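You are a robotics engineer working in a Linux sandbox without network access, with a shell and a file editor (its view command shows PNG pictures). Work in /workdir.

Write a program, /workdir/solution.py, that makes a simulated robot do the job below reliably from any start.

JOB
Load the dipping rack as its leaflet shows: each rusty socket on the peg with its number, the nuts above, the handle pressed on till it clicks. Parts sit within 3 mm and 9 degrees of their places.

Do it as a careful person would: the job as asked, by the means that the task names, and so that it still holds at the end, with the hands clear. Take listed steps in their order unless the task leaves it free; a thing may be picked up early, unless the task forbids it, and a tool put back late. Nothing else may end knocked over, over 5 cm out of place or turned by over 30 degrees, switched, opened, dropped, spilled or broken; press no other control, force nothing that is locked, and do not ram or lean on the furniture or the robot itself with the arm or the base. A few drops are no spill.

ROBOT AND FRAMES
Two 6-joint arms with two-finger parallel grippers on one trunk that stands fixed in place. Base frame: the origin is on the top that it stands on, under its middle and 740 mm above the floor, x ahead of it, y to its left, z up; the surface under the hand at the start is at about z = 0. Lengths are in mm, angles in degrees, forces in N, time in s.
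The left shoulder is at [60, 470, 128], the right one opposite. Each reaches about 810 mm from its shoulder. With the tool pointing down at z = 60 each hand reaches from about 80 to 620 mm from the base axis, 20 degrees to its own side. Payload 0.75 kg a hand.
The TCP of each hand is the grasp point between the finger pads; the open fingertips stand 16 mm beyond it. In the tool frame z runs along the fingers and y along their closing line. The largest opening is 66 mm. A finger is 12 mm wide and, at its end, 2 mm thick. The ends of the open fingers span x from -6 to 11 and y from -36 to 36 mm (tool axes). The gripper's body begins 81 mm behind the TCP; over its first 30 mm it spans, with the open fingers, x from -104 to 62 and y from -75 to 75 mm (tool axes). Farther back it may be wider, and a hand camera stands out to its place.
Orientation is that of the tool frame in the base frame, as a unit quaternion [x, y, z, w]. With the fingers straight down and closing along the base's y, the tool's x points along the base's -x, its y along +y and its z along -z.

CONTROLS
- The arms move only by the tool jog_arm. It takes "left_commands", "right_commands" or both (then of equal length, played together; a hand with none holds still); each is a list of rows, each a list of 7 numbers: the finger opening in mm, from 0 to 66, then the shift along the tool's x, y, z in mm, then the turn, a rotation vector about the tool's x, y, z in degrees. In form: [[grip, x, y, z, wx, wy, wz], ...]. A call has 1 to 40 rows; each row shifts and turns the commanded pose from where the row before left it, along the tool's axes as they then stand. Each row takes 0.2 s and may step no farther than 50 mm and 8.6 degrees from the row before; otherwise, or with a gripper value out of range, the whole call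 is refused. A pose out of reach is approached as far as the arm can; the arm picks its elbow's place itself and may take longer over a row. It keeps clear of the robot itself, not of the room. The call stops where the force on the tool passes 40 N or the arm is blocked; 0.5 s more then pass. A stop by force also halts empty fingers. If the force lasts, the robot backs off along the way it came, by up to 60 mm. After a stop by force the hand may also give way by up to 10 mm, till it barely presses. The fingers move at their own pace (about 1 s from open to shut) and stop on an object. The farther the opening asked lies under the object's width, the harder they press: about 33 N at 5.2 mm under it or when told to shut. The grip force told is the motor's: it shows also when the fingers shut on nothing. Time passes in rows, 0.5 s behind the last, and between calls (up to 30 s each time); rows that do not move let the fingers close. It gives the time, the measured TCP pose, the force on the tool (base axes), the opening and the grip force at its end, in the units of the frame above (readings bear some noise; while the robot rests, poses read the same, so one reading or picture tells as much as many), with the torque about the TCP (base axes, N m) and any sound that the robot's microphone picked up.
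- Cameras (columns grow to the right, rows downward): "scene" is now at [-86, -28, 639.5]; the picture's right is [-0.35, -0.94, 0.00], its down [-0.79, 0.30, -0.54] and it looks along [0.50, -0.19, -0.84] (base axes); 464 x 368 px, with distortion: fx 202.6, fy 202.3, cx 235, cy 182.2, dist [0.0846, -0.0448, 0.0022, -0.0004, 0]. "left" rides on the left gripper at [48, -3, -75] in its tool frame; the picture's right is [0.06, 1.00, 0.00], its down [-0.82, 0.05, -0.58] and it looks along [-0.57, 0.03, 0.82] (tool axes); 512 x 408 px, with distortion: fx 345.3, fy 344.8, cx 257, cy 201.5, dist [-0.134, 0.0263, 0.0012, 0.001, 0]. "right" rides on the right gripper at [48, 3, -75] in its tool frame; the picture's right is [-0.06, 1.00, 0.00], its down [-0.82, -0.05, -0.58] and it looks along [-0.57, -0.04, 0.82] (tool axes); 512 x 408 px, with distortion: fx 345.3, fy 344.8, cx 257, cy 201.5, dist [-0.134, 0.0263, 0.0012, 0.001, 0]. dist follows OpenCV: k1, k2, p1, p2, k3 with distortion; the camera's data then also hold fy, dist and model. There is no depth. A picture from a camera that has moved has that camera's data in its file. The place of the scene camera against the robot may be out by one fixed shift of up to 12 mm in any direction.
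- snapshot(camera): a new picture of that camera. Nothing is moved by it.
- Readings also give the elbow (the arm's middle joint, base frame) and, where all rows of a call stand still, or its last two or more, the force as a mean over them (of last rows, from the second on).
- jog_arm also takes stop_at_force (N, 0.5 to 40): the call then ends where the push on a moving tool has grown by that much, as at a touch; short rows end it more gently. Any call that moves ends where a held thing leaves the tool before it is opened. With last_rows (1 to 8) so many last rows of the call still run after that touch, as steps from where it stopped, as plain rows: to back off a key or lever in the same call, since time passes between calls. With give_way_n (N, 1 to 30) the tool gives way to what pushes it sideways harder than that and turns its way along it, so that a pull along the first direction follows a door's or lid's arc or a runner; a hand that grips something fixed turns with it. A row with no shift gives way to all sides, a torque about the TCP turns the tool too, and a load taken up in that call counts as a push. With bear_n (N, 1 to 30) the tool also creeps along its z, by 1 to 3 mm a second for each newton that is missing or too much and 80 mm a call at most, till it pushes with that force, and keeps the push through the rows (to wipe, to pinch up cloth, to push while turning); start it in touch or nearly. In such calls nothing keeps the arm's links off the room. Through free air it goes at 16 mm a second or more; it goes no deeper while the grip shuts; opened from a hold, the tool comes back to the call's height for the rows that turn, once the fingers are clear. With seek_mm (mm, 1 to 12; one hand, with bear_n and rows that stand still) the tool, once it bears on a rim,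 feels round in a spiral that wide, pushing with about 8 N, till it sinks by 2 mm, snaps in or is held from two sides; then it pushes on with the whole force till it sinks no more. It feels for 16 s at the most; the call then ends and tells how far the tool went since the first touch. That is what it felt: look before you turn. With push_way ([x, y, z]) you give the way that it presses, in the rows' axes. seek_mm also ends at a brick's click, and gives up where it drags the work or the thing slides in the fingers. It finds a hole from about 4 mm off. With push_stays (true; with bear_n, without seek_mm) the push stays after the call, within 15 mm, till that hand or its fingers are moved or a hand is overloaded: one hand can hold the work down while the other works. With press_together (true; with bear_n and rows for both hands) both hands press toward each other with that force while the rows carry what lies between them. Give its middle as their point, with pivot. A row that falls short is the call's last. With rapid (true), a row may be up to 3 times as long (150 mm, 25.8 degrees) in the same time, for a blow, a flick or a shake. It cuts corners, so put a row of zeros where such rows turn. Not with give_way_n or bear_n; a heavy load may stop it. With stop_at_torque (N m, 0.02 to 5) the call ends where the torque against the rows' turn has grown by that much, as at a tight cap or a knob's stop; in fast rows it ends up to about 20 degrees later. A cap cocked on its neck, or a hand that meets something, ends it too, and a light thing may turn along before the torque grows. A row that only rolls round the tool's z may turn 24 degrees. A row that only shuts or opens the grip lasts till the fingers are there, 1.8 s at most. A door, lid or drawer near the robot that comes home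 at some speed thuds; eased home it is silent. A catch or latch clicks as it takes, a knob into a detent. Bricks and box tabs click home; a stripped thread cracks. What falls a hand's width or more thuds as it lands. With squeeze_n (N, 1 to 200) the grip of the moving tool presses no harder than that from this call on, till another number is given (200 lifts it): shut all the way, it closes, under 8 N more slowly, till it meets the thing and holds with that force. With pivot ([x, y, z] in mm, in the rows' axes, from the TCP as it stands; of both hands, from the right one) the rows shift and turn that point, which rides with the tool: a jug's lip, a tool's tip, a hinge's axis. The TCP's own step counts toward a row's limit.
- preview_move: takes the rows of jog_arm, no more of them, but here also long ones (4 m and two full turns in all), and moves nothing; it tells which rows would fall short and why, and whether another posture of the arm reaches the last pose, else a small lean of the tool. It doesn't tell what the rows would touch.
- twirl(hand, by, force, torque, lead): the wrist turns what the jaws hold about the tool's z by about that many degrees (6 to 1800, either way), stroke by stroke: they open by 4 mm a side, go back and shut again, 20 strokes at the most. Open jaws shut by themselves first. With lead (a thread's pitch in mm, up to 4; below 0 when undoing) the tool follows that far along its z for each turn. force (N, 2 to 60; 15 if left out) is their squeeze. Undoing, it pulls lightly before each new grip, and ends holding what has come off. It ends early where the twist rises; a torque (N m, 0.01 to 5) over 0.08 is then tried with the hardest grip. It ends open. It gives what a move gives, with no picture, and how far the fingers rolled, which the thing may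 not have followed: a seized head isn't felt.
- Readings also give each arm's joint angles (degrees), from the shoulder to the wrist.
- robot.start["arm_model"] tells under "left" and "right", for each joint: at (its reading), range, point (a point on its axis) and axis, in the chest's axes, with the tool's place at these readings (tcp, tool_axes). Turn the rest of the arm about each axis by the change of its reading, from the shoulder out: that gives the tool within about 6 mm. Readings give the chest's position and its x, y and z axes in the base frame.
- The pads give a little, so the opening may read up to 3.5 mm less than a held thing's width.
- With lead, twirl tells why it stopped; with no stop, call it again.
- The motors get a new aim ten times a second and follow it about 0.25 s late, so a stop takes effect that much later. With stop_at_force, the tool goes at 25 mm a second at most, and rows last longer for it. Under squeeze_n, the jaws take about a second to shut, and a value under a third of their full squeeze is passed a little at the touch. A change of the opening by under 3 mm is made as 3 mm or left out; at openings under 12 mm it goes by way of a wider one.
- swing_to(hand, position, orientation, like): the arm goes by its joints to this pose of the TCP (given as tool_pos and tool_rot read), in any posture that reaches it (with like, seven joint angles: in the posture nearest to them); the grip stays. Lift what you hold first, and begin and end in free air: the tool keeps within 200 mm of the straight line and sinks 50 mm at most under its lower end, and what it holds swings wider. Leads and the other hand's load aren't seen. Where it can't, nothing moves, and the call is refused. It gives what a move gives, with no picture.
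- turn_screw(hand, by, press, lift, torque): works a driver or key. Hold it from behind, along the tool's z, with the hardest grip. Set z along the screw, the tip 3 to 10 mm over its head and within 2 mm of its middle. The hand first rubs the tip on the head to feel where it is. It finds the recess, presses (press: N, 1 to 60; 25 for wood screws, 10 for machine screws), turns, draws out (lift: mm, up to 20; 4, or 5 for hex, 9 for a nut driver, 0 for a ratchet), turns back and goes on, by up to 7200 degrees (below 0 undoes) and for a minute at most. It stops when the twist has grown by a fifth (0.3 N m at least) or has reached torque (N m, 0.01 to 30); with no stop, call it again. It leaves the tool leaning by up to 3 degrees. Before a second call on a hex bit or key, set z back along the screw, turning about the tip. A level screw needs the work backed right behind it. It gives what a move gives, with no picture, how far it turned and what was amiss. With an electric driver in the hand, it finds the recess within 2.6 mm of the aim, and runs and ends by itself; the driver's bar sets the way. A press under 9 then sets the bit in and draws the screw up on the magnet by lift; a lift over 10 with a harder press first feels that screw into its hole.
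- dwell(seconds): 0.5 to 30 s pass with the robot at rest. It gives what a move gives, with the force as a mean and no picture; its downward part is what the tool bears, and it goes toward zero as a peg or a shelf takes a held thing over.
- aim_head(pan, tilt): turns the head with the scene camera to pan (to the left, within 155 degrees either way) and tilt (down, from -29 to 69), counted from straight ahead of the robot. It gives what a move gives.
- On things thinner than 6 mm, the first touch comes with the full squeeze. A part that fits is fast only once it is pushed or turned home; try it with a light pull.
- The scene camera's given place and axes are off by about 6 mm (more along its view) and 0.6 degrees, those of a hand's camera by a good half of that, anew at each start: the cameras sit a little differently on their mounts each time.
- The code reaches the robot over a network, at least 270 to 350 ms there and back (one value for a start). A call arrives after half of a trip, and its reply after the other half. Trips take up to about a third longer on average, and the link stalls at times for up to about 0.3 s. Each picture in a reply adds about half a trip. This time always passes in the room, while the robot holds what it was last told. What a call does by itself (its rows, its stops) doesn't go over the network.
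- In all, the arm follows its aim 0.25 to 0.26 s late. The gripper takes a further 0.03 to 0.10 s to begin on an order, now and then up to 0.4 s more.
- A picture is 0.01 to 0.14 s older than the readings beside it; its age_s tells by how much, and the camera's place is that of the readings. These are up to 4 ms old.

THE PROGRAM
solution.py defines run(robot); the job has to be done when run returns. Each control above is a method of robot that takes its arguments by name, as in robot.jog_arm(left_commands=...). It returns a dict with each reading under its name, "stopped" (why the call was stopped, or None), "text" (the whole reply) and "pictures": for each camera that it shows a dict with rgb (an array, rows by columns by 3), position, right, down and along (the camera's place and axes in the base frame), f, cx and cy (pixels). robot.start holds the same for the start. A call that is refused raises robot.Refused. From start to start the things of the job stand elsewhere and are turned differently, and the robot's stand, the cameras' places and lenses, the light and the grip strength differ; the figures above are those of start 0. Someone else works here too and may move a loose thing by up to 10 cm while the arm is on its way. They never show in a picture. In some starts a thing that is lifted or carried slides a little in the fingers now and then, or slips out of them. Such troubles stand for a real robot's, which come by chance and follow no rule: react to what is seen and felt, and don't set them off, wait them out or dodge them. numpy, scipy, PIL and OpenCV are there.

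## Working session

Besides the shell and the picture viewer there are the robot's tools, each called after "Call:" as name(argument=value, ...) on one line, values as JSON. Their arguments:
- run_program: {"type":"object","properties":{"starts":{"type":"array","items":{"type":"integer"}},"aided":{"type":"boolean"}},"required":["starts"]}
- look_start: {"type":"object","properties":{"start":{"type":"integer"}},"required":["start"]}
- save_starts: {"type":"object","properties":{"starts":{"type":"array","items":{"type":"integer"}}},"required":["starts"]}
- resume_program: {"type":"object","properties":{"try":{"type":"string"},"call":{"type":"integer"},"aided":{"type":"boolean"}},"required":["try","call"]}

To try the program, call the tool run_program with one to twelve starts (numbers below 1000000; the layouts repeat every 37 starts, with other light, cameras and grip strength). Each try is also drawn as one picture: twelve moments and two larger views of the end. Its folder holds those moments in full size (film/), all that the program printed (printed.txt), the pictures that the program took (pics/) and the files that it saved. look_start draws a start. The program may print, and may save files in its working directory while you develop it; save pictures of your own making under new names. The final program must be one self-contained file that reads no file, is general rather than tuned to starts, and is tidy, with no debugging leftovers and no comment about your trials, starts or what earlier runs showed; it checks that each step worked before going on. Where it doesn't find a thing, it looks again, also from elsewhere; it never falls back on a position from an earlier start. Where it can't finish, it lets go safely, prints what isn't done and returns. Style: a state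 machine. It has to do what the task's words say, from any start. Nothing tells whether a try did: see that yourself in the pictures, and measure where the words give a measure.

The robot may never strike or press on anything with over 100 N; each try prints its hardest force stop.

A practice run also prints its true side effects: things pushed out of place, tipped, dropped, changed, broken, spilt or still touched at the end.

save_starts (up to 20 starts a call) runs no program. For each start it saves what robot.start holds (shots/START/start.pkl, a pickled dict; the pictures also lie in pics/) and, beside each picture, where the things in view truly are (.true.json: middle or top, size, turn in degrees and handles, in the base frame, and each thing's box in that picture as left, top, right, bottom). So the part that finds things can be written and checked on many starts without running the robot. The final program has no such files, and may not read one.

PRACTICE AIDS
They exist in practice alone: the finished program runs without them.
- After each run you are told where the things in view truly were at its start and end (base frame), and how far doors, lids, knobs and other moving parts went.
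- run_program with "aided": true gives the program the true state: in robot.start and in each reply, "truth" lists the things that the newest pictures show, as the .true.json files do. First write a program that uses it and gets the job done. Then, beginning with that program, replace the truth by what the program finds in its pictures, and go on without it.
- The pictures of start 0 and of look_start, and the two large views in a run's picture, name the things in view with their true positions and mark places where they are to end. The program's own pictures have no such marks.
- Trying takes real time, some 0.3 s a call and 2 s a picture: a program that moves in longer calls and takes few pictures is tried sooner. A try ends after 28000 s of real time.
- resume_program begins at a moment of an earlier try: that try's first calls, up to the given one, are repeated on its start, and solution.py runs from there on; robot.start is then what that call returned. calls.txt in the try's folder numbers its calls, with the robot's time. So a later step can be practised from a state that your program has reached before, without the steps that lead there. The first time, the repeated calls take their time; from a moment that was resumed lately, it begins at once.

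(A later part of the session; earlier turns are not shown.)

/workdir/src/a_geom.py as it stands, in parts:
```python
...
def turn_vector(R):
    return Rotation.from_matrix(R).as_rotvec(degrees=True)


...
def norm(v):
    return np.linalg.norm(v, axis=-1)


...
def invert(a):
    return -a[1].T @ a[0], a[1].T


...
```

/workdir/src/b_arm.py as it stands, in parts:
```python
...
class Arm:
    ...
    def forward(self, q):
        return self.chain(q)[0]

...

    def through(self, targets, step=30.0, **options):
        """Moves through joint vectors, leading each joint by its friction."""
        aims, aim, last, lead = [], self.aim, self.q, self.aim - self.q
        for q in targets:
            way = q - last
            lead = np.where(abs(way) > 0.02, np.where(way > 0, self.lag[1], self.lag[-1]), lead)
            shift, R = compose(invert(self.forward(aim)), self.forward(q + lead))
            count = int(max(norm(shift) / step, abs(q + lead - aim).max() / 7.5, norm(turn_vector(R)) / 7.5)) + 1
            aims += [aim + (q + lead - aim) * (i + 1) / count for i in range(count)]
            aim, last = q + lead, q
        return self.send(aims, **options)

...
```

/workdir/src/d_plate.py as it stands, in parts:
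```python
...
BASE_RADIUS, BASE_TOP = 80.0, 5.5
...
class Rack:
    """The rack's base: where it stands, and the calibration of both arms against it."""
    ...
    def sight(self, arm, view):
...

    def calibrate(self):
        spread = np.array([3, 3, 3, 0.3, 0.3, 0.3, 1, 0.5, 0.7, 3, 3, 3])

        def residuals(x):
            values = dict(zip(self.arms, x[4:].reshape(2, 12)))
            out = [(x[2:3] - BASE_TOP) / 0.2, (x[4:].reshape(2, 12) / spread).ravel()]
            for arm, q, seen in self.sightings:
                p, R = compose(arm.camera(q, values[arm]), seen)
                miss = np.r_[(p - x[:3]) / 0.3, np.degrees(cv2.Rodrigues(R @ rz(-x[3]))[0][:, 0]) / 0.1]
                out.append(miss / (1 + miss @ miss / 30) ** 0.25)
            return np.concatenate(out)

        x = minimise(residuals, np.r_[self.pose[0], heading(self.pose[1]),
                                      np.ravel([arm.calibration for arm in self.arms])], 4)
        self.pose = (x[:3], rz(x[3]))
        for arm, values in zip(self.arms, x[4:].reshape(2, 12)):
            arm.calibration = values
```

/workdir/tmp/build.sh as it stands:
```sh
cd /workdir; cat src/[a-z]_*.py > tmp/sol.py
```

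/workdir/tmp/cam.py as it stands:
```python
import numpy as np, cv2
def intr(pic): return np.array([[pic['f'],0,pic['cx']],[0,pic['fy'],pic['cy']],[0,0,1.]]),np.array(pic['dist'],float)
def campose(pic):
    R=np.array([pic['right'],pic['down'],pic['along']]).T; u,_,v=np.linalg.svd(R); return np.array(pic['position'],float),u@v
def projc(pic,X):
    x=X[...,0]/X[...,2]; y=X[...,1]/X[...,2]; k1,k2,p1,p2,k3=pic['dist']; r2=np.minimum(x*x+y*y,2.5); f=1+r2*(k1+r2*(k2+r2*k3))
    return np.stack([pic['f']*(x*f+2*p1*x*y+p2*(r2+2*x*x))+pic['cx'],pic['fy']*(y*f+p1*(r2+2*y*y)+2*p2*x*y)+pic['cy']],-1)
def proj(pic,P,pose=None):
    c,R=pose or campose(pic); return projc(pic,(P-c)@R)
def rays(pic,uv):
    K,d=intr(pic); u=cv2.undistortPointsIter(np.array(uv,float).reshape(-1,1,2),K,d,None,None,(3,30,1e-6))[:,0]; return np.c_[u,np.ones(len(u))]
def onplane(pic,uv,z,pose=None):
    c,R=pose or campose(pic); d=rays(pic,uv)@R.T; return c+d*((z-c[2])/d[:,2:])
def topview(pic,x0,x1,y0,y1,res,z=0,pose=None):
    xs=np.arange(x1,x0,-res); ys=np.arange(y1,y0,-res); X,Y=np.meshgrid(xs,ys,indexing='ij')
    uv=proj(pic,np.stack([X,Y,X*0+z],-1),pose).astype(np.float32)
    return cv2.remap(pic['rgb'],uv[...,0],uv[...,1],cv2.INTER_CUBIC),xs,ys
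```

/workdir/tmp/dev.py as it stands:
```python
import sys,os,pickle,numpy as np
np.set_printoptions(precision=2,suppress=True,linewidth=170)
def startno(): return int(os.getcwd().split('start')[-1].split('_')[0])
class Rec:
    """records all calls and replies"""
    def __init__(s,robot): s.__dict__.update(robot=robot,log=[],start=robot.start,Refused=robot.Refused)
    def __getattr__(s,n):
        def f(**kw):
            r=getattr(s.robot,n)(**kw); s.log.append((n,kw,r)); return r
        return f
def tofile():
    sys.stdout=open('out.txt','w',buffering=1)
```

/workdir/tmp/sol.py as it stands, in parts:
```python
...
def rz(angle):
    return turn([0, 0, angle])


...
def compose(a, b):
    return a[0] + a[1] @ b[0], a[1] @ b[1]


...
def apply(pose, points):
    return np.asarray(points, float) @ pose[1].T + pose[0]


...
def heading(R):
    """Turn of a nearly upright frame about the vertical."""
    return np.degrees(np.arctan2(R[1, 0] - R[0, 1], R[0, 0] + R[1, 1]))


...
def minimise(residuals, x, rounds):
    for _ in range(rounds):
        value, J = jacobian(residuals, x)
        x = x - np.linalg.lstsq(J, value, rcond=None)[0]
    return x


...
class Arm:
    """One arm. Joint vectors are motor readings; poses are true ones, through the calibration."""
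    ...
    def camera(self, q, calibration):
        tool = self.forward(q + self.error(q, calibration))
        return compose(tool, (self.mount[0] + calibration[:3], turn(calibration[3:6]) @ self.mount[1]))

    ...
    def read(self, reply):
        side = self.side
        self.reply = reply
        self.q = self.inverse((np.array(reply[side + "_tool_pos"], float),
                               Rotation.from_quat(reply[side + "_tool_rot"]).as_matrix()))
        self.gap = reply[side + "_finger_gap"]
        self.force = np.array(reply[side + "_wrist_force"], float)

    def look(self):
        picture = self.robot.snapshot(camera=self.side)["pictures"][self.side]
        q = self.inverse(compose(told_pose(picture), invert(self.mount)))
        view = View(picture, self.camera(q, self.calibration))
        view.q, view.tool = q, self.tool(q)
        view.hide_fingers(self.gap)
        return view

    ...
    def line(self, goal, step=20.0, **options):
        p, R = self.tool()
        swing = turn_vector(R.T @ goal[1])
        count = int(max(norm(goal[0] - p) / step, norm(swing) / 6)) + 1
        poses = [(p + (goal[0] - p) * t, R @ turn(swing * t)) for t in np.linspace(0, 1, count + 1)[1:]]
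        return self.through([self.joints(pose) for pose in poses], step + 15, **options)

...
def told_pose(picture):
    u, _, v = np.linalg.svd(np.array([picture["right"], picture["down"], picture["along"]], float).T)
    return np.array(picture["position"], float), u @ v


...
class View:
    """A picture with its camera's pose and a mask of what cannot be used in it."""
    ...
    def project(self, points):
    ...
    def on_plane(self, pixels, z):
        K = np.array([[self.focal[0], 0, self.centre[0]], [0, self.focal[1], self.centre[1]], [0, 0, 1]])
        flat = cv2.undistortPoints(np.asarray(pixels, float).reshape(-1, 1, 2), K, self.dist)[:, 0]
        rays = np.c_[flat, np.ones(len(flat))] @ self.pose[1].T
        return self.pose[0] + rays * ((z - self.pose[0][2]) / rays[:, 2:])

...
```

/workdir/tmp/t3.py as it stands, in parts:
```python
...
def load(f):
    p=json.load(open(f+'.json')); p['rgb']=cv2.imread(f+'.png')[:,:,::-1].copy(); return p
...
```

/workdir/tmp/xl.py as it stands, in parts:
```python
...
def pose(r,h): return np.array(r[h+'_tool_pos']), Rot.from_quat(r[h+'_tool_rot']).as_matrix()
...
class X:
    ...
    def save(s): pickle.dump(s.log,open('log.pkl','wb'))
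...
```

View /workdir/start0/pics/000_scene.png

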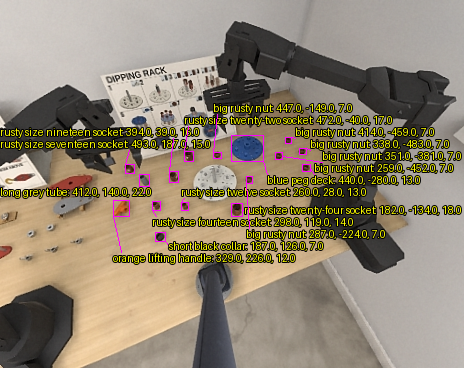

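```bash
cd /workdir && python3 - <<'E'
import re
s=open('src/d_plate.py').read()
old=s[s.index("    def calibrate(self):"):]
new='''    def calibrate(self):
        spread = np.array([3, 3, 3, 0.3, 0.3, 0.3, 1, 0.5, 0.7, 3, 3, 3])

        def misses(x):
            values = dict(zip(self.arms, x[4:].reshape(2, 12)))
            poses = [compose(arm.camera(q, values[arm]), seen) for arm, q, seen in self.sightings]
            return np.array([np.r_[(p - x[:3]) / 0.3, np.degrees(cv2.Rodrigues(R @ rz(-x[3]))[0][:, 0]) / 0.1]
                             for p, R in poses])

        x = np.r_[self.pose[0], heading(self.pose[1]), np.ravel([arm.calibration for arm in self.arms])]
        weights = np.ones((len(self.sightings), 1))
        for _ in range(3):
            x = minimise(lambda v: np.r_[(misses(v) * weights).ravel(), (v[2] - BASE_TOP) / 0.2,
                                         (v[4:].reshape(2, 12) / spread).ravel()], x, 1)
            weights = (1 + (misses(x) ** 2).sum(1, keepdims=True) / 20) ** -0.5
        self.misses = misses(x)
        self.pose = (x[:3], rz(x[3]))
        for arm, values in zip(self.arms, x[4:].reshape(2, 12)):
            arm.calibration = values


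'''
open('src/d_plate.py','w').write(s.replace(old,new))
E
bash tmp/build.sh
cat >> tmp/dev.py <<'E'
import json,glob
from PIL import Image
def loadpic(path):
    d=json.load(open(path[:-4]+'.json')); d['rgb']=np.array(Image.open(path).convert('RGB')); return d
class Fake:
    def __init__(s,n): s.start=pickle.load(open(f'/workdir/shots/{n%37}/start.pkl','rb')); s.next=None
    def snapshot(s,camera): return {'pictures':{camera:s.next}}
E
cat > tmp/u1.py <<'E'
from dev import *
from sol import *
import time
for n in (0,3):
    robot=Fake(n); L,R=Arm(robot,'left'),Arm(robot,'right')
    B=np.array([*pickle.load(open('/workdir/tmp/bases.pkl','rb'))[n],0.]); rack=Rack([L,R],B); print(B)
    for f in sorted(glob.glob(f'/workdir/runs/008_start{n}/pics/*_right.png'))[1:]:
        robot.next=loadpic(f); v=R.look(); t=time.time()
        print(rack.sight(R,v),rack.pose[0],round(heading(rack.pose[1]),2),R.calibration,round(time.time()-t,2))
    print(rack.misses*[.3,.3,.3,.1,.1,.1])
E
cd tmp && python3 u1.py
```

```text
[ 323. -103.    0.]
True [323.3  -99.73   5.51] 4.41 [-0.48  0.11  1.9   0.03  0.01  0.01  0.    0.38  0.47 -3.16 -1.46  0.85] 0.08
True [ 324.83 -105.98    5.52] -0.06 [ 0.1  -4.04  2.92 -0.05 -0.21  0.09 -0.   -0.1   1.17 -2.08 -1.34  5.21] 0.1
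True [ 324.24 -104.87    5.53] -0.28 [ 0.83 -3.15  2.13 -0.05 -0.29  0.08  0.    0.1   1.08 -2.01 -1.4   5.39] 0.15
True [ 324.79 -104.12    5.56] -0.57 [ 0.42 -2.84  3.06 -0.11 -0.29  0.08  0.    0.22  0.71 -1.98 -1.14  5.66] 0.24
True [ 324.85 -104.25    5.56] -0.49 [ 0.34 -2.83  3.07 -0.08 -0.26  0.08  0.    0.23  0.7  -2.   -1.11  5.62] 0.29
True [ 324.39 -103.82    5.52] -0.32 [ 0.53 -2.92  3.59 -0.02 -0.37  0.08 -0.    0.24  0.6  -1.88 -1.05  5.45] 0.31
True [ 324.63 -103.84    5.54] -0.29 [ 0.3  -2.88  3.92  0.   -0.31  0.08  0.    0.24  0.5  -1.92 -0.98  5.44] 0.36
True [ 324.83 -103.91    5.54] -0.27 [ 0.17 -3.    3.88 -0.02 -0.28  0.08  0.    0.24  0.5  -1.95 -0.98  5.42] 0.33
True [ 324.9  -103.96    5.55] -0.25 [ 0.09 -3.    3.91 -0.01 -0.27  0.08 -0.    0.24  0.48 -1.96 -0.97  5.41] 0.34
[[ 0.05  0.12 -0.22  0.04 -0.   -0.01]
 [ 0.45  0.69  0.63 -0.05  0.14 -0.02]
 [-0.37 -0.34  0.11  0.04  0.07 -0.03]
 [-0.02  0.07  0.11  0.05  0.13 -0.13]
 [ 0.17  0.16  0.23  0.14  0.04  0.04]
 [-0.17 -0.49 -0.8  -0.18 -0.02 -0.  ]
 [ 0.02  0.14  0.16  0.02  0.14  0.08]
 [-0.01  0.02 -0.05  0.06  0.14  0.01]
 [-0.04 -0.27 -0.05  0.03  0.06  0.04]]
[ 332. -106.    0.]
True [311.5  -95.73   5.5 ] 0.83 [-0.27 -0.01  0.86 -0.01  0.03 -0.    0.    0.23  0.33  1.32  1.3  -0.35] 0.12
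True [310.82 -98.07   5.51] 1.01 [-0.33 -0.72  1.86 -0.13 -0.13  0.   -0.   -0.13  0.74  1.16  1.41 -0.55] 0.19
True [309.94 -96.81   5.53] 0.47 [ 0.62  0.63  1.68 -0.15 -0.32 -0.01  0.    0.13  0.48  1.31  1.55 -0.1 ] 0.23
True [310.3  -96.11   5.55] 0.31 [ 0.27  0.92  2.31 -0.16 -0.3  -0.01 -0.    0.2   0.25  1.34  1.68  0.06] 0.22
True [310.43 -96.16   5.56] 0.28 [ 0.23  1.04  2.26 -0.15 -0.3  -0.01  0.    0.2   0.24  1.32  1.68  0.11] 0.3
True [310.28 -96.22   5.57] 0.49 [ 0.37  0.86  2.35 -0.1  -0.34 -0.01 -0.    0.15  0.33  1.34  1.63 -0.09] 0.29
True [310.42 -96.22   5.6 ] 0.48 [ 0.19  0.92  2.95 -0.08 -0.3  -0.01  0.    0.15  0.19  1.32  1.74 -0.05] 0.35
True [310.43 -96.21   5.6 ] 0.45 [ 0.13  0.99  3.04 -0.08 -0.29 -0.01  0.    0.14  0.19  1.32  1.74 -0.01] 0.39
True [310.44 -96.21   5.61] 0.48 [ 0.11  0.99  3.13 -0.07 -0.29 -0.01 -0.    0.14  0.17  1.32  1.76 -0.01] 0.44
[[-0.09 -0.03 -0.14  0.04 -0.11  0.03]
 [ 0.42  0.35  0.28 -0.07  0.1  -0.02]
 [-0.44 -0.14 -0.15  0.04  0.01 -0.16]
 [-0.07  0.2   0.11  0.01  0.06 -0.12]
 [ 0.09 -0.19 -0.15  0.03  0.03 -0.02]
 [ 0.17  0.26  0.12 -0.21 -0.04  0.01]
 [-0.01 -0.21  0.18 -0.02  0.15  0.1 ]
 [ 0.04 -0.06 -0.01 -0.05  0.01  0.02]
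 [-0.1  -0.12  0.1  -0.01  0.03  0.14]]
```

```bash
cd /workdir/tmp && cat > u2.py <<'E'
from dev import *
from sol import *
for n in range(0,37,3):
    s=pickle.load(open(f'/workdir/shots/{n}/start.pkl','rb')); p=s['pictures']['scene']; v=View(p,told_pose(p))
    T=json.load(open(f'/workdir/shots/{n}/pics/000_scene.true.json'))['things']
    D=[]
    for t in T:
        if 'nut' in t['name'] or 'socket' in t['name'] or 'collar' in t['name']:
            b=t['box']; c=v.on_plane([[(b[0]+b[2])/2,(b[1]+b[3])/2]],t['centre'][2])[0]; D.append(c-t['centre'])
    print(n,np.mean(D,0),np.std(D,0),p['position'])
E
python3 u2.py; cat t2.py
```

```text
0 [-3.42 -1.83  0.  ] [2.59 3.6  0.  ] [-86.  -28.  639.5]
3 [ 6.75 -5.78  0.  ] [3.47 2.63 0.  ] [-79.4  -6.7 641.3]
6 [14.49  1.32  0.  ] [2.3  1.64 0.  ] [-96.4 -40.2 635.7]
9 [1.13 6.21 0.  ] [1.93 0.88 0.  ] [-87.9 -21.9 635.9]
12 [6.2 5.8 0. ] [2.63 3.98 0.  ] [-86.8  -7.4 634.3]
15 [-9.28  0.2   0.  ] [1.63 0.87 0.  ] [-89.  -26.1 636.2]
18 [ -4.23 -10.76   0.  ] [3.6 6.6 0. ] [-96.5  -7.3 626.6]
21 [-13.49   6.11   0.  ] [2.89 4.25 0.  ] [-84.9  -5.  635.8]
24 [ 3.52 -2.29  0.  ] [1.76 2.21 0.  ] [-86.7  -5.  634.2]
27 [-8.27 -4.11  0.  ] [2.64 4.39 0.  ] [-78.5 -20.4 644.9]
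30 [-1.26  1.45  0.  ] [1.19 2.12 0.  ] [-86.4 -16.1 635.8]
33 [0.52 5.3  0.  ] [1.77 1.12 0.  ] [-81.5  -7.6 639.3]
36 [-6.83  0.43  0.  ] [2.94 3.62 0.  ] [-78.6 -27.5 647.3]
import sys,pickle; sys.path.insert(0,'/workdir/tmp')
from cam import *
B={}
ims=[]
for i in range(37):
    pic=pickle.load(open(f'shots/{i}/start.pkl','rb'))['pictures']['scene']
    im,xs,ys=topview(pic,-100,800,-800,500,3,5)
    f=im.astype(np.float32); w=f[...,2]
    k=np.zeros((71,71),np.float32); cv2.circle(k,(35,35),35,-1,-1); k/=-k.sum()*1; k2=np.zeros_like(k); cv2.circle(k2,(35,35),26,1,-1); k=np.where(k2>0,k2/k2.sum(),k/np.abs(k[k2==0].sum()))
    s=cv2.filter2D(w,-1,k); s[xs>480]=-99; s[xs<100]=-99; s[:,ys>150]=-99; s[:,ys<-350]=-99
    a,b=np.unravel_index(s.argmax(),s.shape); B[i]=(xs[a],ys[b]); print(i,B[i],end='; ')
    cv2.circle(im,(b,a),27,(255,0,0),1); ims.append(im[:,:,::-1])
pickle.dump(B,open('tmp/bases.pkl','wb'))
cv2.imwrite('tmp/m.png',np.vstack([np.hstack(ims[r*4:r*4+4]) for r in range(3)]))
```

```bash
cd /workdir && python3 - <<'E'
s=open('src/b_arm.py').read()
old=s[s.index("            shift, R = compose(invert(self.forward(aim)), self.forward(q + lead))"):s.index("            aim, last = q + lead, q")]
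new='''            aims += self.between(aim, q + lead, step)
'''
s=s.replace(old,new)
s=s.replace('''    def through(self, targets''','''    def between(self, a, b, step):
        """Joint vectors from a to b, each within one row's reach of the one before."""
        count = int(abs(b - a).max() / 7.5) + 1
        while True:
            way = [a + (b - a) * t for t in np.linspace(0, 1, count + 1)]
            poses = [self.forward(q) for q in way]
            excess = max(max(norm(m[0] - n[0]) / step, norm(turn_vector(m[1].T @ n[1])) / 8)
                         for m, n in zip(poses, poses[1:]))
            if excess <= 1:
                return way[1:]
            count = max(count + 1, int(count * excess))

    def through(self, targets''')
open('src/b_arm.py','w').write(s)
E
bash tmp/build.sh
```

```text
(no output)
```

Call:
run_program(starts=[0,3], aided=true)

```text
start 0: the program ran to its end; ended at 311 s after 233 calls; force stops 0; side effects: none; picture: runs/009_start0/film.png
truly, at the start (base frame, mm): rusty size twelve socket middle [260.0, 28.0, 13.0], turned -160.0 degrees; rusty size fourteen socket middle [298.0, 119.0, 14.0], turned 33.0 degrees; rusty size seventeen socket middle [493.0, 187.0, 15.0], turned -98.0 degrees; rusty size nineteen socket middle [394.0, 39.0, 16.0], turned 145.0 degrees; rusty size twenty-two socket middle [472.0, -40.0, 17.0], turned -135.0 degrees; rusty size twenty-four socket middle [182.0, -134.0, 18.0], turned -32.0 degrees; long grey tube middle [412.0, 140.0, 22.0], turned -83.0 degrees; blue peg deck middle [440.0, -280.0, 13.0], turned -90.0 degrees; big rusty nut middle [259.0, -452.0, 7.0], turned -42.0 degrees; big rusty nut middle [351.0, -381.0, 7.0], turned 146.0 degrees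; big rusty nut middle [338.0, -483.0, 7.0], turned -148.0 degrees; big rusty nut middle [414.0, -459.0, 7.0], turned 74.0 degrees; big rusty nut middle [447.0, -149.0, 7.0], turned -65.0 degrees; big rusty nut middle [287.0, -224.0, 7.0], turned -69.0 degrees; short black collar middle [187.0, 126.0, 7.0], turned -62.0 degrees; orange lifting handle middle [329.0, 226.0, 12.0], turned 141.0 degrees
truly, at the end (base frame, mm): rusty size twelve socket middle [348.0, 69.0, 13.0], turned -158.0 degrees; rusty size fourteen socket middle [298.0, 119.0, 14.0], turned 33.0 degrees; rusty size seventeen socket middle [493.0, 187.0, 15.0], turned -98.0 degrees; rusty size nineteen socket middle [394.0, 39.0, 16.0], turned 145.0 degrees; rusty size twenty-two socket middle [472.0, -40.0, 17.0], turned -135.0 degrees; rusty size twenty-four socket middle [182.0, -134.0, 18.0], turned -32.0 degrees; long grey tube middle [412.0, 140.0, 22.0], turned -83.0 degrees; blue peg deck middle [440.0, -280.0, 13.0], turned -90.0 degrees; big rusty nut middle [259.0, -452.0, 7.0], turned -42.0 degrees; big rusty nut middle [338.0, -483.0, 7.0], turned -148.0 degrees; big rusty nut middle [414.0, -459.0, 7.0], turned 74.0 degrees; big rusty nut middle [447.0, -149.0, 7.0], turned -65.0 degrees; big rusty nut middle [287.0, -224.0, 7.0], turned -69.0 degrees; short black collar middle [187.0, 126.0, 7.0], turned -62.0 degrees; orange lifting handle middle [329.0, 226.0, 12.0], turned 141.0 degrees; white rack base middle [320.0, -100.0, 53.0], turned -90.0 degrees

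start 3: the program ran to its end; ended at 301 s after 222 calls; force stops 0; side effects: none; picture: runs/009_start3/film.png
truly, at the start (base frame, mm): rusty size twelve socket middle [482.0, -170.0, 13.0], turned 172.0 degrees; rusty size fourteen socket middle [243.0, 283.0, 14.0], turned 131.0 degrees; rusty size seventeen socket middle [240.0, 24.0, 15.0], turned 10.0 degrees; rusty size nineteen socket middle [474.0, -75.0, 16.0], turned -76.0 degrees; rusty size twenty-two socket middle [348.0, 70.0, 17.0], turned 114.0 degrees; rusty size twenty-four socket middle [180.0, -182.0, 18.0], turned -13.0 degrees; long grey tube middle [254.0, 148.0, 22.0], turned 161.0 degrees; blue peg deck middle [515.0, -355.0, 13.0], turned -163.0 degrees; big rusty nut middle [82.0, -286.0, 7.0], turned 98.0 degrees; big rusty nut middle [207.0, -373.0, 7.0], turned -141.0 degrees; big rusty nut middle [172.0, -237.0, 7.0], turned 40.0 degrees; big rusty nut middle [278.0, -483.0, 7.0], turned -13.0 degrees; big rusty nut middle [388.0, -283.0, 7.0], turned -147.0 degrees; big rusty nut middle [314.0, -253.0, 7.0], turned 32.0 degrees; short black collar middle [466.0, 170.0, 7.0], turned 96.0 degrees; orange lifting handle middle [403.0, 129.0, 12.0], turned -84.0 degrees
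truly, at the end (base frame, mm): rusty size twelve socket middle [482.0, -170.0, 13.0], turned 172.0 degrees; rusty size fourteen socket middle [243.0, 283.0, 14.0], turned 131.0 degrees; rusty size seventeen socket middle [240.0, 24.0, 15.0], turned 10.0 degrees; rusty size nineteen socket middle [474.0, -75.0, 16.0], turned -76.0 degrees; rusty size twenty-two socket middle [348.0, 70.0, 17.0], turned 114.0 degrees; rusty size twenty-four socket middle [180.0, -182.0, 18.0], turned -13.0 degrees; long grey tube middle [254.0, 148.0, 22.0], turned 161.0 degrees; blue peg deck middle [515.0, -355.0, 13.0], turned -163.0 degrees; big rusty nut middle [82.0, -286.0, 7.0], turned 98.0 degrees; big rusty nut middle [207.0, -373.0, 7.0], turned -141.0 degrees; big rusty nut middle [172.0, -237.0, 7.0], turned 40.0 degrees; big rusty nut middle [278.0, -483.0, 7.0], turned -13.0 degrees; big rusty nut middle [388.0, -283.0, 7.0], turned -147.0 degrees; big rusty nut middle [314.0, -253.0, 7.0], turned 32.0 degrees; short black collar middle [466.0, 170.0, 7.0], turned 96.0 degrees; orange lifting handle middle [403.0, 129.0, 12.0], turned -84.0 degrees
```

```bash
cd /workdir && tail -n +18 runs/009_start0/out.txt | cut -c1-200; echo; tail -n +18 runs/009_start3/out.txt | cut -c1-200
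```

```text
28.55780780866261 [ 336.39 -169.19  140.9 ]
True [ 324.93 -103.91    5.53] [ 0.15 -2.81  3.69 -0.03 -0.27  0.08  0.    0.27  0.49 -1.95 -1.01  5.55] [24, 12, 14, 17, 19, 22]
40.00911521271179 [269.55  14.86 157.49]
True [ 320.6  -100.72    5.54] [-3.52 -2.56  1.66 -0.09  0.07  0.02  2.24  0.7   0.26 -3.72 -1.68  0.25]
31.77546931336542 [323.3   51.66 150.94]
True [ 321.64 -101.44    5.54] [-3.19 -4.33  1.45 -0.13  0.32  0.04  1.88  0.8   0.1  -3.65 -1.95 -0.36]
32.116748658324056 [405.81  51.71 170.91]
True [ 322.68 -102.18    5.55] [-3.55 -5.49  4.92 -0.12  0.28  0.06  1.61  0.92 -0.8  -3.58 -1.13 -0.85]
12.19627978100392 [251.7  127.95 168.05]
True [ 322.91 -102.25    5.54] [-3.18 -4.92  5.75 -0.07  0.24  0.05  1.62  0.91 -0.91 -3.6  -1.04 -1.03]
29.123196879136128 [191.44  12.87 170.92]
True [ 323.1  -102.34    5.54] [-2.98 -4.49  5.77 -0.06  0.21  0.05  1.62  0.95 -0.94 -3.59 -1.06 -1.15]
6.590761516023477 [271.32   8.7  212.61]
True [ 322.81 -102.05    5.54] [-3.2  -4.43  4.75 -0.05  0.24  0.05  1.6   0.96 -0.79 -3.56 -1.2  -1.27]
rusty size twelve socket 0 [-0.93 -0.02  0.35] True 3 [ 0.08  0.45 -0.1 ] None
rusty size fourteen socket 0 [-0.22  0.13  1.87] True 1 [-0.26  0.13 -0.65] None
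rusty size seventeen socket 0 [ 0.03  0.42 -0.05] True 0 [ 0.03  0.42 -0.05] None
rusty size nineteen socket 0 [-0.36 -1.06  0.47] False 8 [ 0.46 -0.24 -0.06] None
long grey tube 0 [-2.66  1.05 -0.16] True 4 [0.4  0.03 0.54] None
short black collar 0 [-0.44  1.86  0.07] False 8 [-0.46  0.51  0.2 ] None
orange lifting handle 0 [-0.17  2.88  0.5 ] True 3 [ 0.31 -0.22  0.21] None
rusty size twelve socket 0 [-0.27 -0.31 -0.49] True 0 [-0.27 -0.31 -0.49] None
rusty size fourteen socket 12 [-0.31  0.18 -9.45] False 8 [0.5  0.23 3.86] None
rusty size nineteen socket 12 [ 0.34 -2.01 -5.38] False 8 [-1.6  -0.67 -3.37] None
rusty size twenty-two socket 12 [1.16 1.9  1.55] False 8 [-0.27  0.9   0.67] None
rusty size twenty-four socket 0 [-0.51 -0.39  0.17] False 8 [ 0.61  0.67 -0.07] None
blue peg deck 0 [-0.14 -0.86 -1.67] True 5 [-0.11  0.41  0.28] None
big rusty nut 0 [-1.06  1.5  -1.42] False 8 [-0.19  0.68  0.19] None
big rusty nut 0 [-0.49  0.42 -0.36] False 8 [0.83 0.32 0.34] None
big rusty nut 0 [-0.71  0.08 -0.51] True 4 [-0.09 -0.12 -0.9 ] None
big rusty nut 0 [ 0.93 -0.1   0.51] True 3 [-0.07  0.19 -0.69] None
big rusty nut 0 [1.   1.03 1.35] True 6 [-0.08 -0.41 -0.5 ] None
big rusty nut 0 [-1.45  0.47  0.25] True 7 [0.28 0.06 0.74] None
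short black collar 12 [ 1.36 -0.97 -4.65] False 8 [ 0.47 -0.65  1.02] None
{1: array([0.21, 0.42, 0.46, 0.85, 0.15, 0.26]), -1: array([-0.06, -2.18, -0.3 , -0.44, -0.5 , -0.33])} {1: array([0.23, 0.35, 0.73, 0.27, 0.21, 0.34]), -1: array([-0.22, -1.05, -0.6 , -0.41, -0.31, -

28.587040204737946 [ 322.13 -161.49  140.95]
True [310.61 -96.19   5.6 ] [ 0.12  1.04  2.94 -0.09 -0.29 -0.01 -0.    0.17  0.15  1.32  1.75  0.07] [24, 12, 14, 17, 19, 22]
37.75472429349596 [255.23  22.57 157.55]
True [315.51 -99.54   5.6 ] [ 2.25  0.44 -0.    0.03 -0.05  0.03 -0.02 -0.19  0.12  1.71  0.46 -3.91]
32.3989802182888 [318.21  52.84 151.  ]
True [ 317.1  -100.65    5.6 ] [ 0.12 -1.22  0.18  0.09 -0.07  0.05 -0.38 -0.32  0.39  1.64  0.32 -4.5 ]
33.285593521212306 [401.27  52.5  170.98]
True [ 317.87 -101.22    5.6 ] [ 0.19 -0.8  -0.44  0.15 -0.05  0.05 -0.36 -0.19  0.35  1.57  0.13 -4.53]
12.458372724676929 [246.89 128.92 168.11]
True [ 317.92 -101.37    5.61] [-0.16 -0.9  -1.34  0.17 -0.01  0.05 -0.37 -0.16  0.46  1.58 -0.01 -4.4 ]
29.916153124471975 [186.44  13.76 170.99]
True [ 317.9  -101.4     5.62] [-0.35 -1.   -1.29  0.22  0.05  0.05 -0.36 -0.22  0.52  1.57 -0.07 -4.32]
7.6341208171581485 [266.12   9.64 212.68]
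True [ 318.39 -101.8     5.62] [-0.37 -0.8  -0.37  0.21  0.06  0.05 -0.37 -0.17  0.25  1.55  0.16 -4.31]
rusty size fourteen socket 0 [-0.6  -0.54  1.3 ] False 8 [-0.1  -0.51  0.28] None
rusty size seventeen socket 0 [-1.23 -1.36 -0.23] True 5 [ 0.16 -0.39  0.28] None
rusty size twenty-two socket 0 [ 1.67 -0.35  2.4 ] False 8 [-0.94 -0.63 -0.01] None
long grey tube 0 [ 0.76 -0.74  1.73] True 5 [ 0.05  0.22 -0.14] None
short black collar 0 [-1.61  1.08 -0.13] False 8 [ 0.08 -0.1  -1.17] None
orange lifting handle 0 [1.72 1.71 0.97] True 5 [ 0.12 -0.19  0.58] None
rusty size twelve socket 0 [ 2.75  0.55 -0.33] True 5 [-0.07 -0.23 -0.15] None
rusty size seventeen socket 0 [-0.74 -2.84 -7.47] True 6 [ 0.22 -0.05  0.06] None
rusty size nineteen socket 0 [0.98 0.62 1.26] True 6 [-0.34 -0.17 -0.  ] None
rusty size twenty-two socket 12 [ 0.02 -1.83 -6.1 ] True 5 [-0.3   0.39 -0.01] None
rusty size twenty-four socket 0 [-1.72 -2.69 -3.06] True 3 [ 0.31  0.1  -0.77] None
blue peg deck 0 [-2.32  3.09 -4.2 ] False 8 [-1.56 -0.06 -0.21] None
no big rusty nut [  82. -286.    7.]
big rusty nut 0 [ 0.17  0.44 -0.84] True 8 [-0.06 -0.29 -0.01] None
big rusty nut 0 [ 0.86 -2.29 -0.81] True 8 [-0.31 -0.23 -0.64] None
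big rusty nut 0 [0.93 1.29 0.07] False 8 [ 1.51 -0.11  0.8 ] None
big rusty nut 0 [0.28 1.45 1.72] False 8 [-0.66  0.07 -0.73] None
big rusty nut 0 [ 1.44  0.59 -0.24] True 6 [-0.36  0.22 -0.3 ] None
{1: array([0.21, 0.13, 0.58, 0.19, 0.06, 0.33]), -1: array([-0.09, -1.19, -0.3 , -0.38, -0.24, -0.01])} {1: array([0.23, 0.68, 0.08, 0.07, 0.12, 0.11]), -1: array([-0.08, -1.05, -0.8 , -0.58, -0.06, -
```

```bash
cd /workdir && cat tmp/mont.py && cd tmp && cat > u3.py <<'E'
from dev import *
from sol import *
V,rp=pickle.load(open('/workdir/runs/009_start0/views.pkl','rb'))
ims=[v.rgb[::-1,::-1].astype(np.uint8) for v in V]
sel=[0,1,2,3,4,5,6,10,11,12,13,14]
M=np.vstack([np.hstack([ims[i] for i in sel[r*3:r*3+3]]) for r in range(4)])
Image.fromarray(M).save('m.png')
E
python3 u3.py
```

```text
import sys,cv2,numpy as np
# usage: mont.py out cols scale rot files...
out,cols,sc,rot=sys.argv[1],int(sys.argv[2]),float(sys.argv[3]),int(sys.argv[4])
ims=[]
for f in sys.argv[5:]:
    im=cv2.imread(f)
    if rot: im=im[::-1,::-1]
    im=cv2.resize(im,(int(512*sc),int(408*sc)),interpolation=cv2.INTER_CUBIC if sc>1 else cv2.INTER_AREA)
    cv2.putText(im,f.split('/')[-1][:-4],(3,14),0,0.5,(0,255,255),1)
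    ims.append(im)
while len(ims)%cols: ims.append(np.zeros_like(ims[0]))
cv2.imwrite(out,np.vstack([np.hstack(ims[i:i+cols]) for i in range(0,len(ims),cols)]))
```

View /workdir/tmp/m.png

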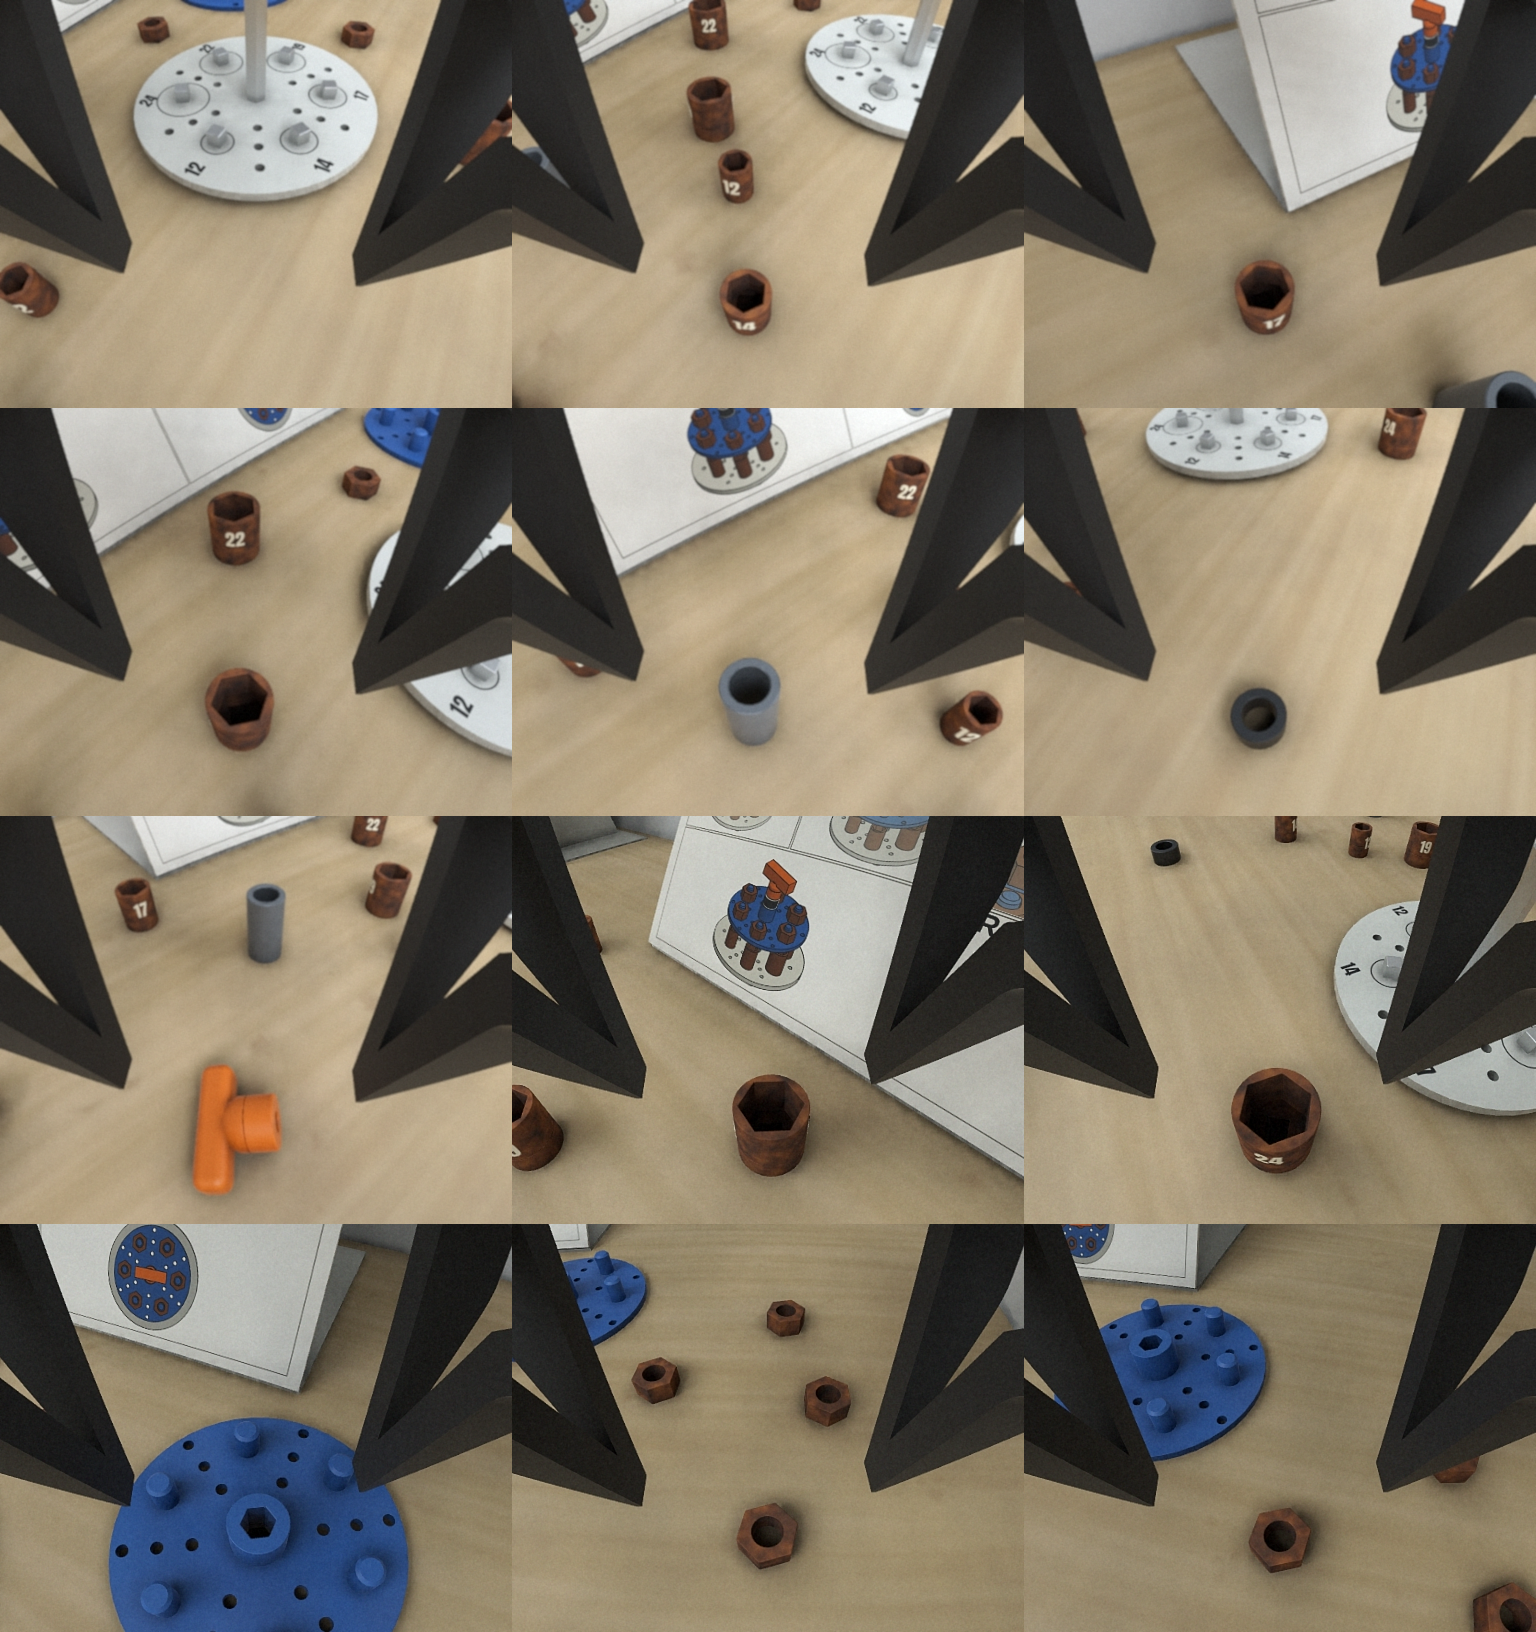

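```bash
cd /workdir/tmp && cat > u4.py <<'E'
from dev import *
from sol import *
ims=[]
for n in (0,3):
  V,rp=pickle.load(open(f'/workdir/runs/009_start{n}/views.pkl','rb'))
  for v in [V[1]]+V[-5:]:
    im=np.ascontiguousarray((v.rgb/255)**.5*255).astype(np.uint8)
    for sg in (1,-1):
        P=[[2.5+sx*(5+.37*s),sg*(v.gap/2+o*(2+.38*s)),16-s] for s in (0,70) for sx in (1,-1) for o in (0,1)]
        px=v.project(apply(v.tool,P))
        for i in range(8):
            for j in range(i):
                if bin(i^j).count('1')==1: cv2.line(im,tuple(px[i].round().astype(int)),tuple(px[j].round().astype(int)),(255,0,0),1)
    ims.append(im[::-1,::-1]); print(v.gap,v.side)
M=np.vstack([np.hstack(ims[r*3:r*3+3]) for r in range(4)])
Image.fromarray(M).save('m.png')
E
python3 u4.py
```

```text
65.9 left
65.9 right
50.0 right
33.0 right
23.9 right
18.1 right
66.1 left
66.1 right
50.0 right
32.9 right
24.1 right
17.8 right
```

View /workdir/tmp/m.png

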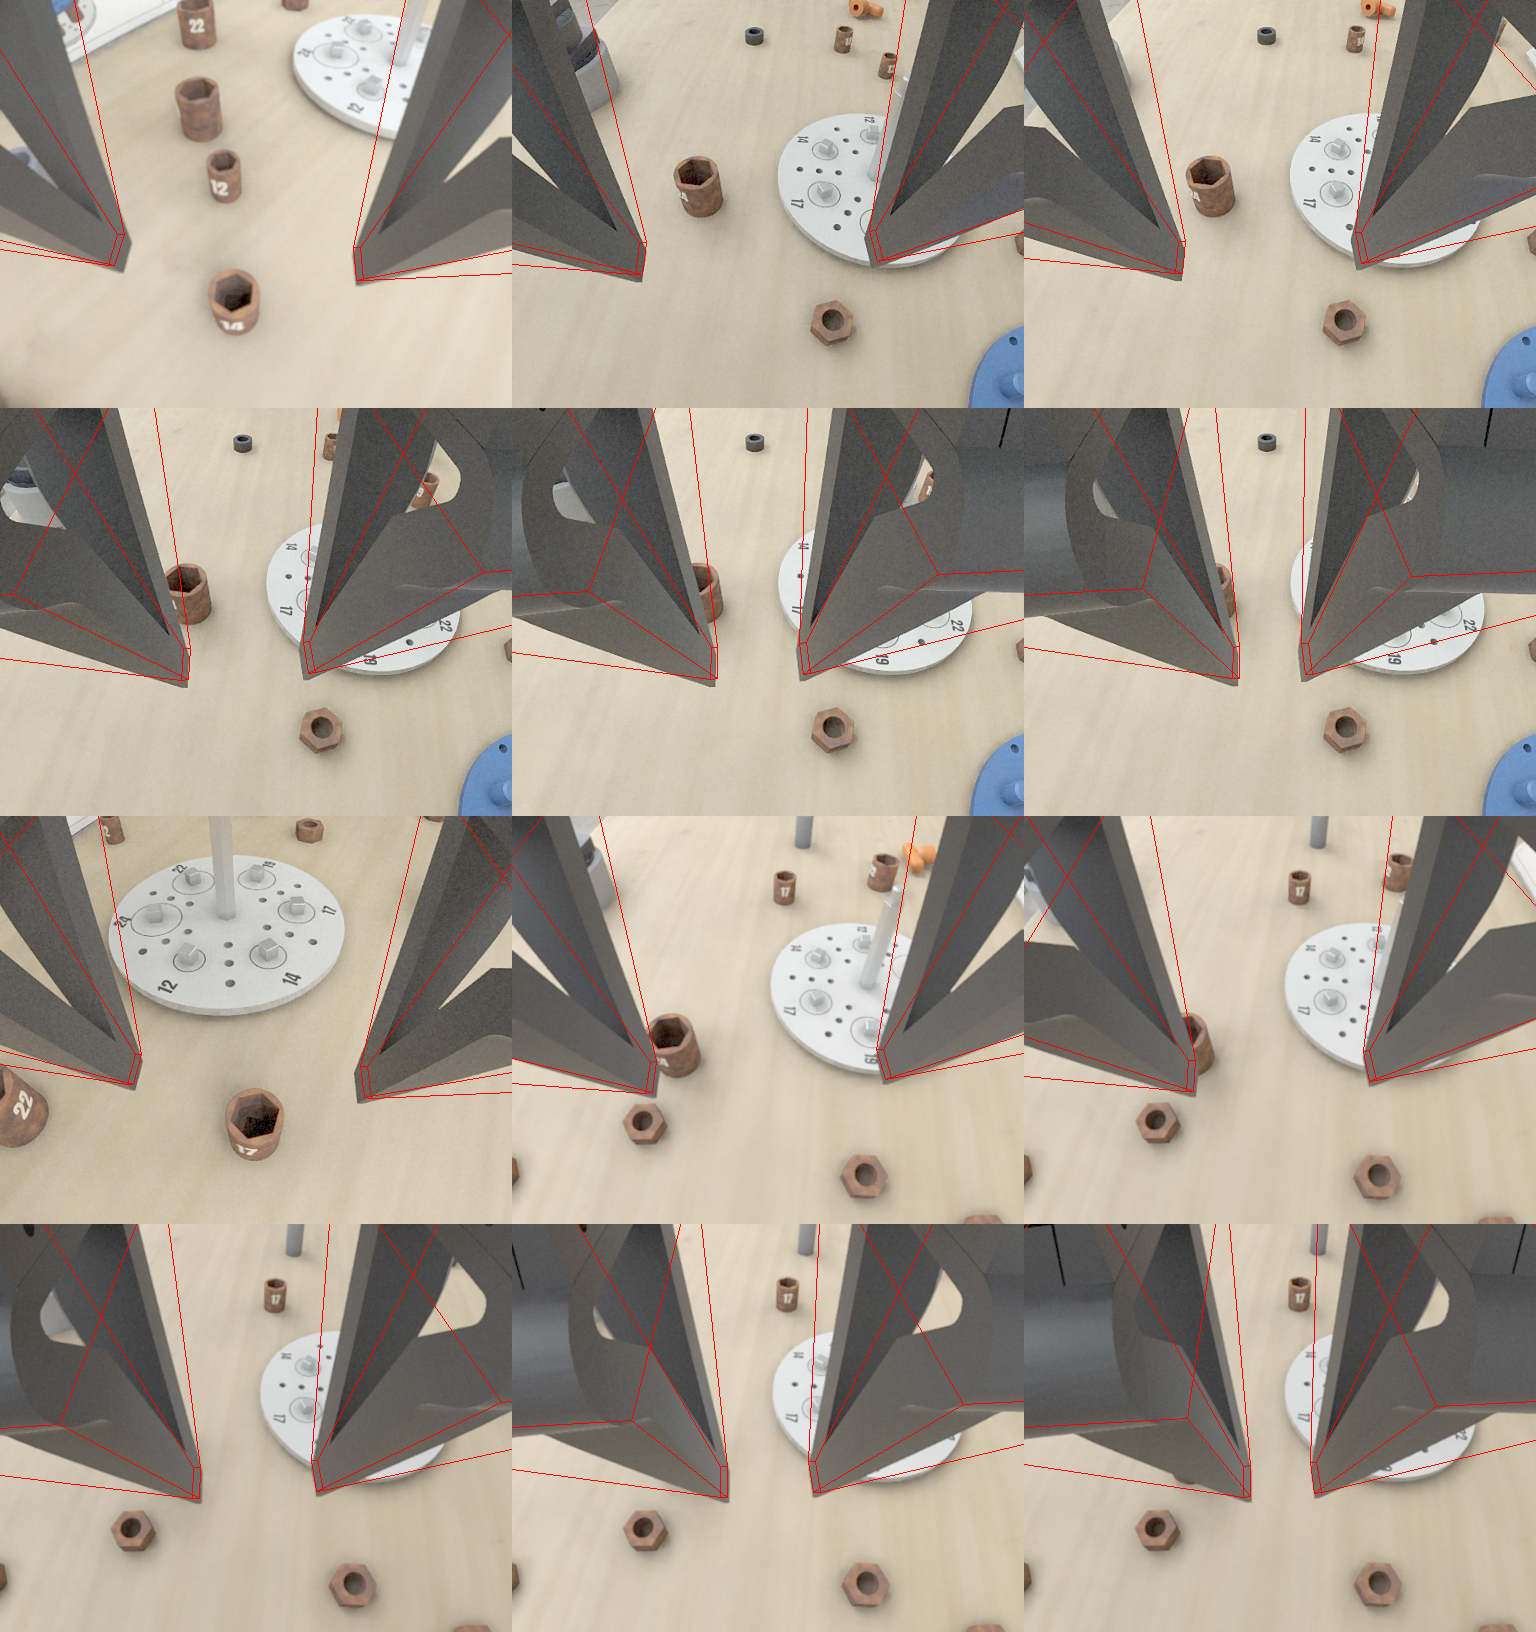

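```bash
cd /workdir/tmp && cat > u5.py <<'E'
from dev import *
from sol import *
from scipy.optimize import minimize
W=[]
for n in (0,3):
  V,rp=pickle.load(open(f'/workdir/runs/009_start{n}/views.pkl','rb'))
  for v in [V[1]]+V[-5:]:
    g=v.rgb.max(2); v.dark=(g<np.percentile(g,90)*.5); v.dark=cv2.morphologyEx(v.dark.astype(np.uint8),cv2.MORPH_OPEN,np.ones((5,5)))>0; W.append(v)
def mask(v,p,shift=(0,0,0)):
    z,y0,ys,xm,xms,xp,xps,yo,yos=p
    m=np.zeros((408,512),np.uint8)
    for sg in (1,-1):
        P=np.array([[x,sg*(v.gap/2+y),z-s] for s in np.linspace(0,70,15) for x in (xm-xms*s,xp+xps*s) for y in (y0+ys*s,yo+yos*s)])+shift
        P=np.r_[P,[[x,sg*75,z-60] for x in (-25,xp+xps*60)]]
        px=v.project(apply(v.tool,P))
        cv2.fillConvexPoly(m,cv2.convexHull((px*8).round().astype(np.int32)),1,shift=3)
    return m>0
def cost(p): return sum((mask(v,p)^v.dark)[60:].sum() for v in W)
p0=np.array([16,0,.05,-2.5,.37,8.5,.33,2,.38]); sc=np.array([1,1,.03,1,.05,1,.05,1,.05])
r=minimize(lambda u:cost(p0+u*sc),np.zeros(9),method='Nelder-Mead',options=dict(initial_simplex=np.r_[np.zeros((1,9)),np.eye(9)],maxfev=900))
p=p0+r.x*sc; print(p.round(3),r.fun,cost(p0))
np.set_printoptions(precision=3); print(p)
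ims=[]
for v in W:
    r=minimize(lambda u:(mask(v,p,[u[0],u[1],0])^v.dark)[60:].sum(),np.zeros(2),method='Nelder-Mead',options=dict(initial_simplex=np.r_[np.zeros((1,2)),np.eye(2)]))
    print(v.side,v.gap,r.x)
    im=np.ascontiguousarray((v.rgb/255)**.5*255).astype(np.uint8); m=mask(v,p).astype(np.uint8)
    im[(m-cv2.erode(m,np.ones((3,3))))>0]=(255,0,0); ims.append(im[::-1,::-1])
M=np.vstack([np.hstack(ims[r*3:r*3+3]) for r in range(2)])
Image.fromarray(M).save('m.png')
E
python3 u5.py
```

```text
[14.76 -0.46  0.12  0.07  0.43  9.8   0.01  1.46  0.39] 113638.0 218523
[14.757 -0.462  0.123  0.071  0.43   9.801  0.01   1.462  0.387]
left 65.9 [ 0.043 -0.95 ]
right 65.9 [0.775 0.866]
right 50.0 [1.073 1.073]
right 33.0 [0.385 1.075]
right 23.9 [-0.217  0.848]
right 18.1 [-0.679  0.896]
left 66.1 [0.269 1.165]
right 66.1 [ 0.713 -0.53 ]
right 50.0 [ 0.853 -0.343]
right 32.9 [-0.046 -0.238]
right 24.1 [-0.744 -0.183]
right 17.8 [-0.863 -0.289]
```

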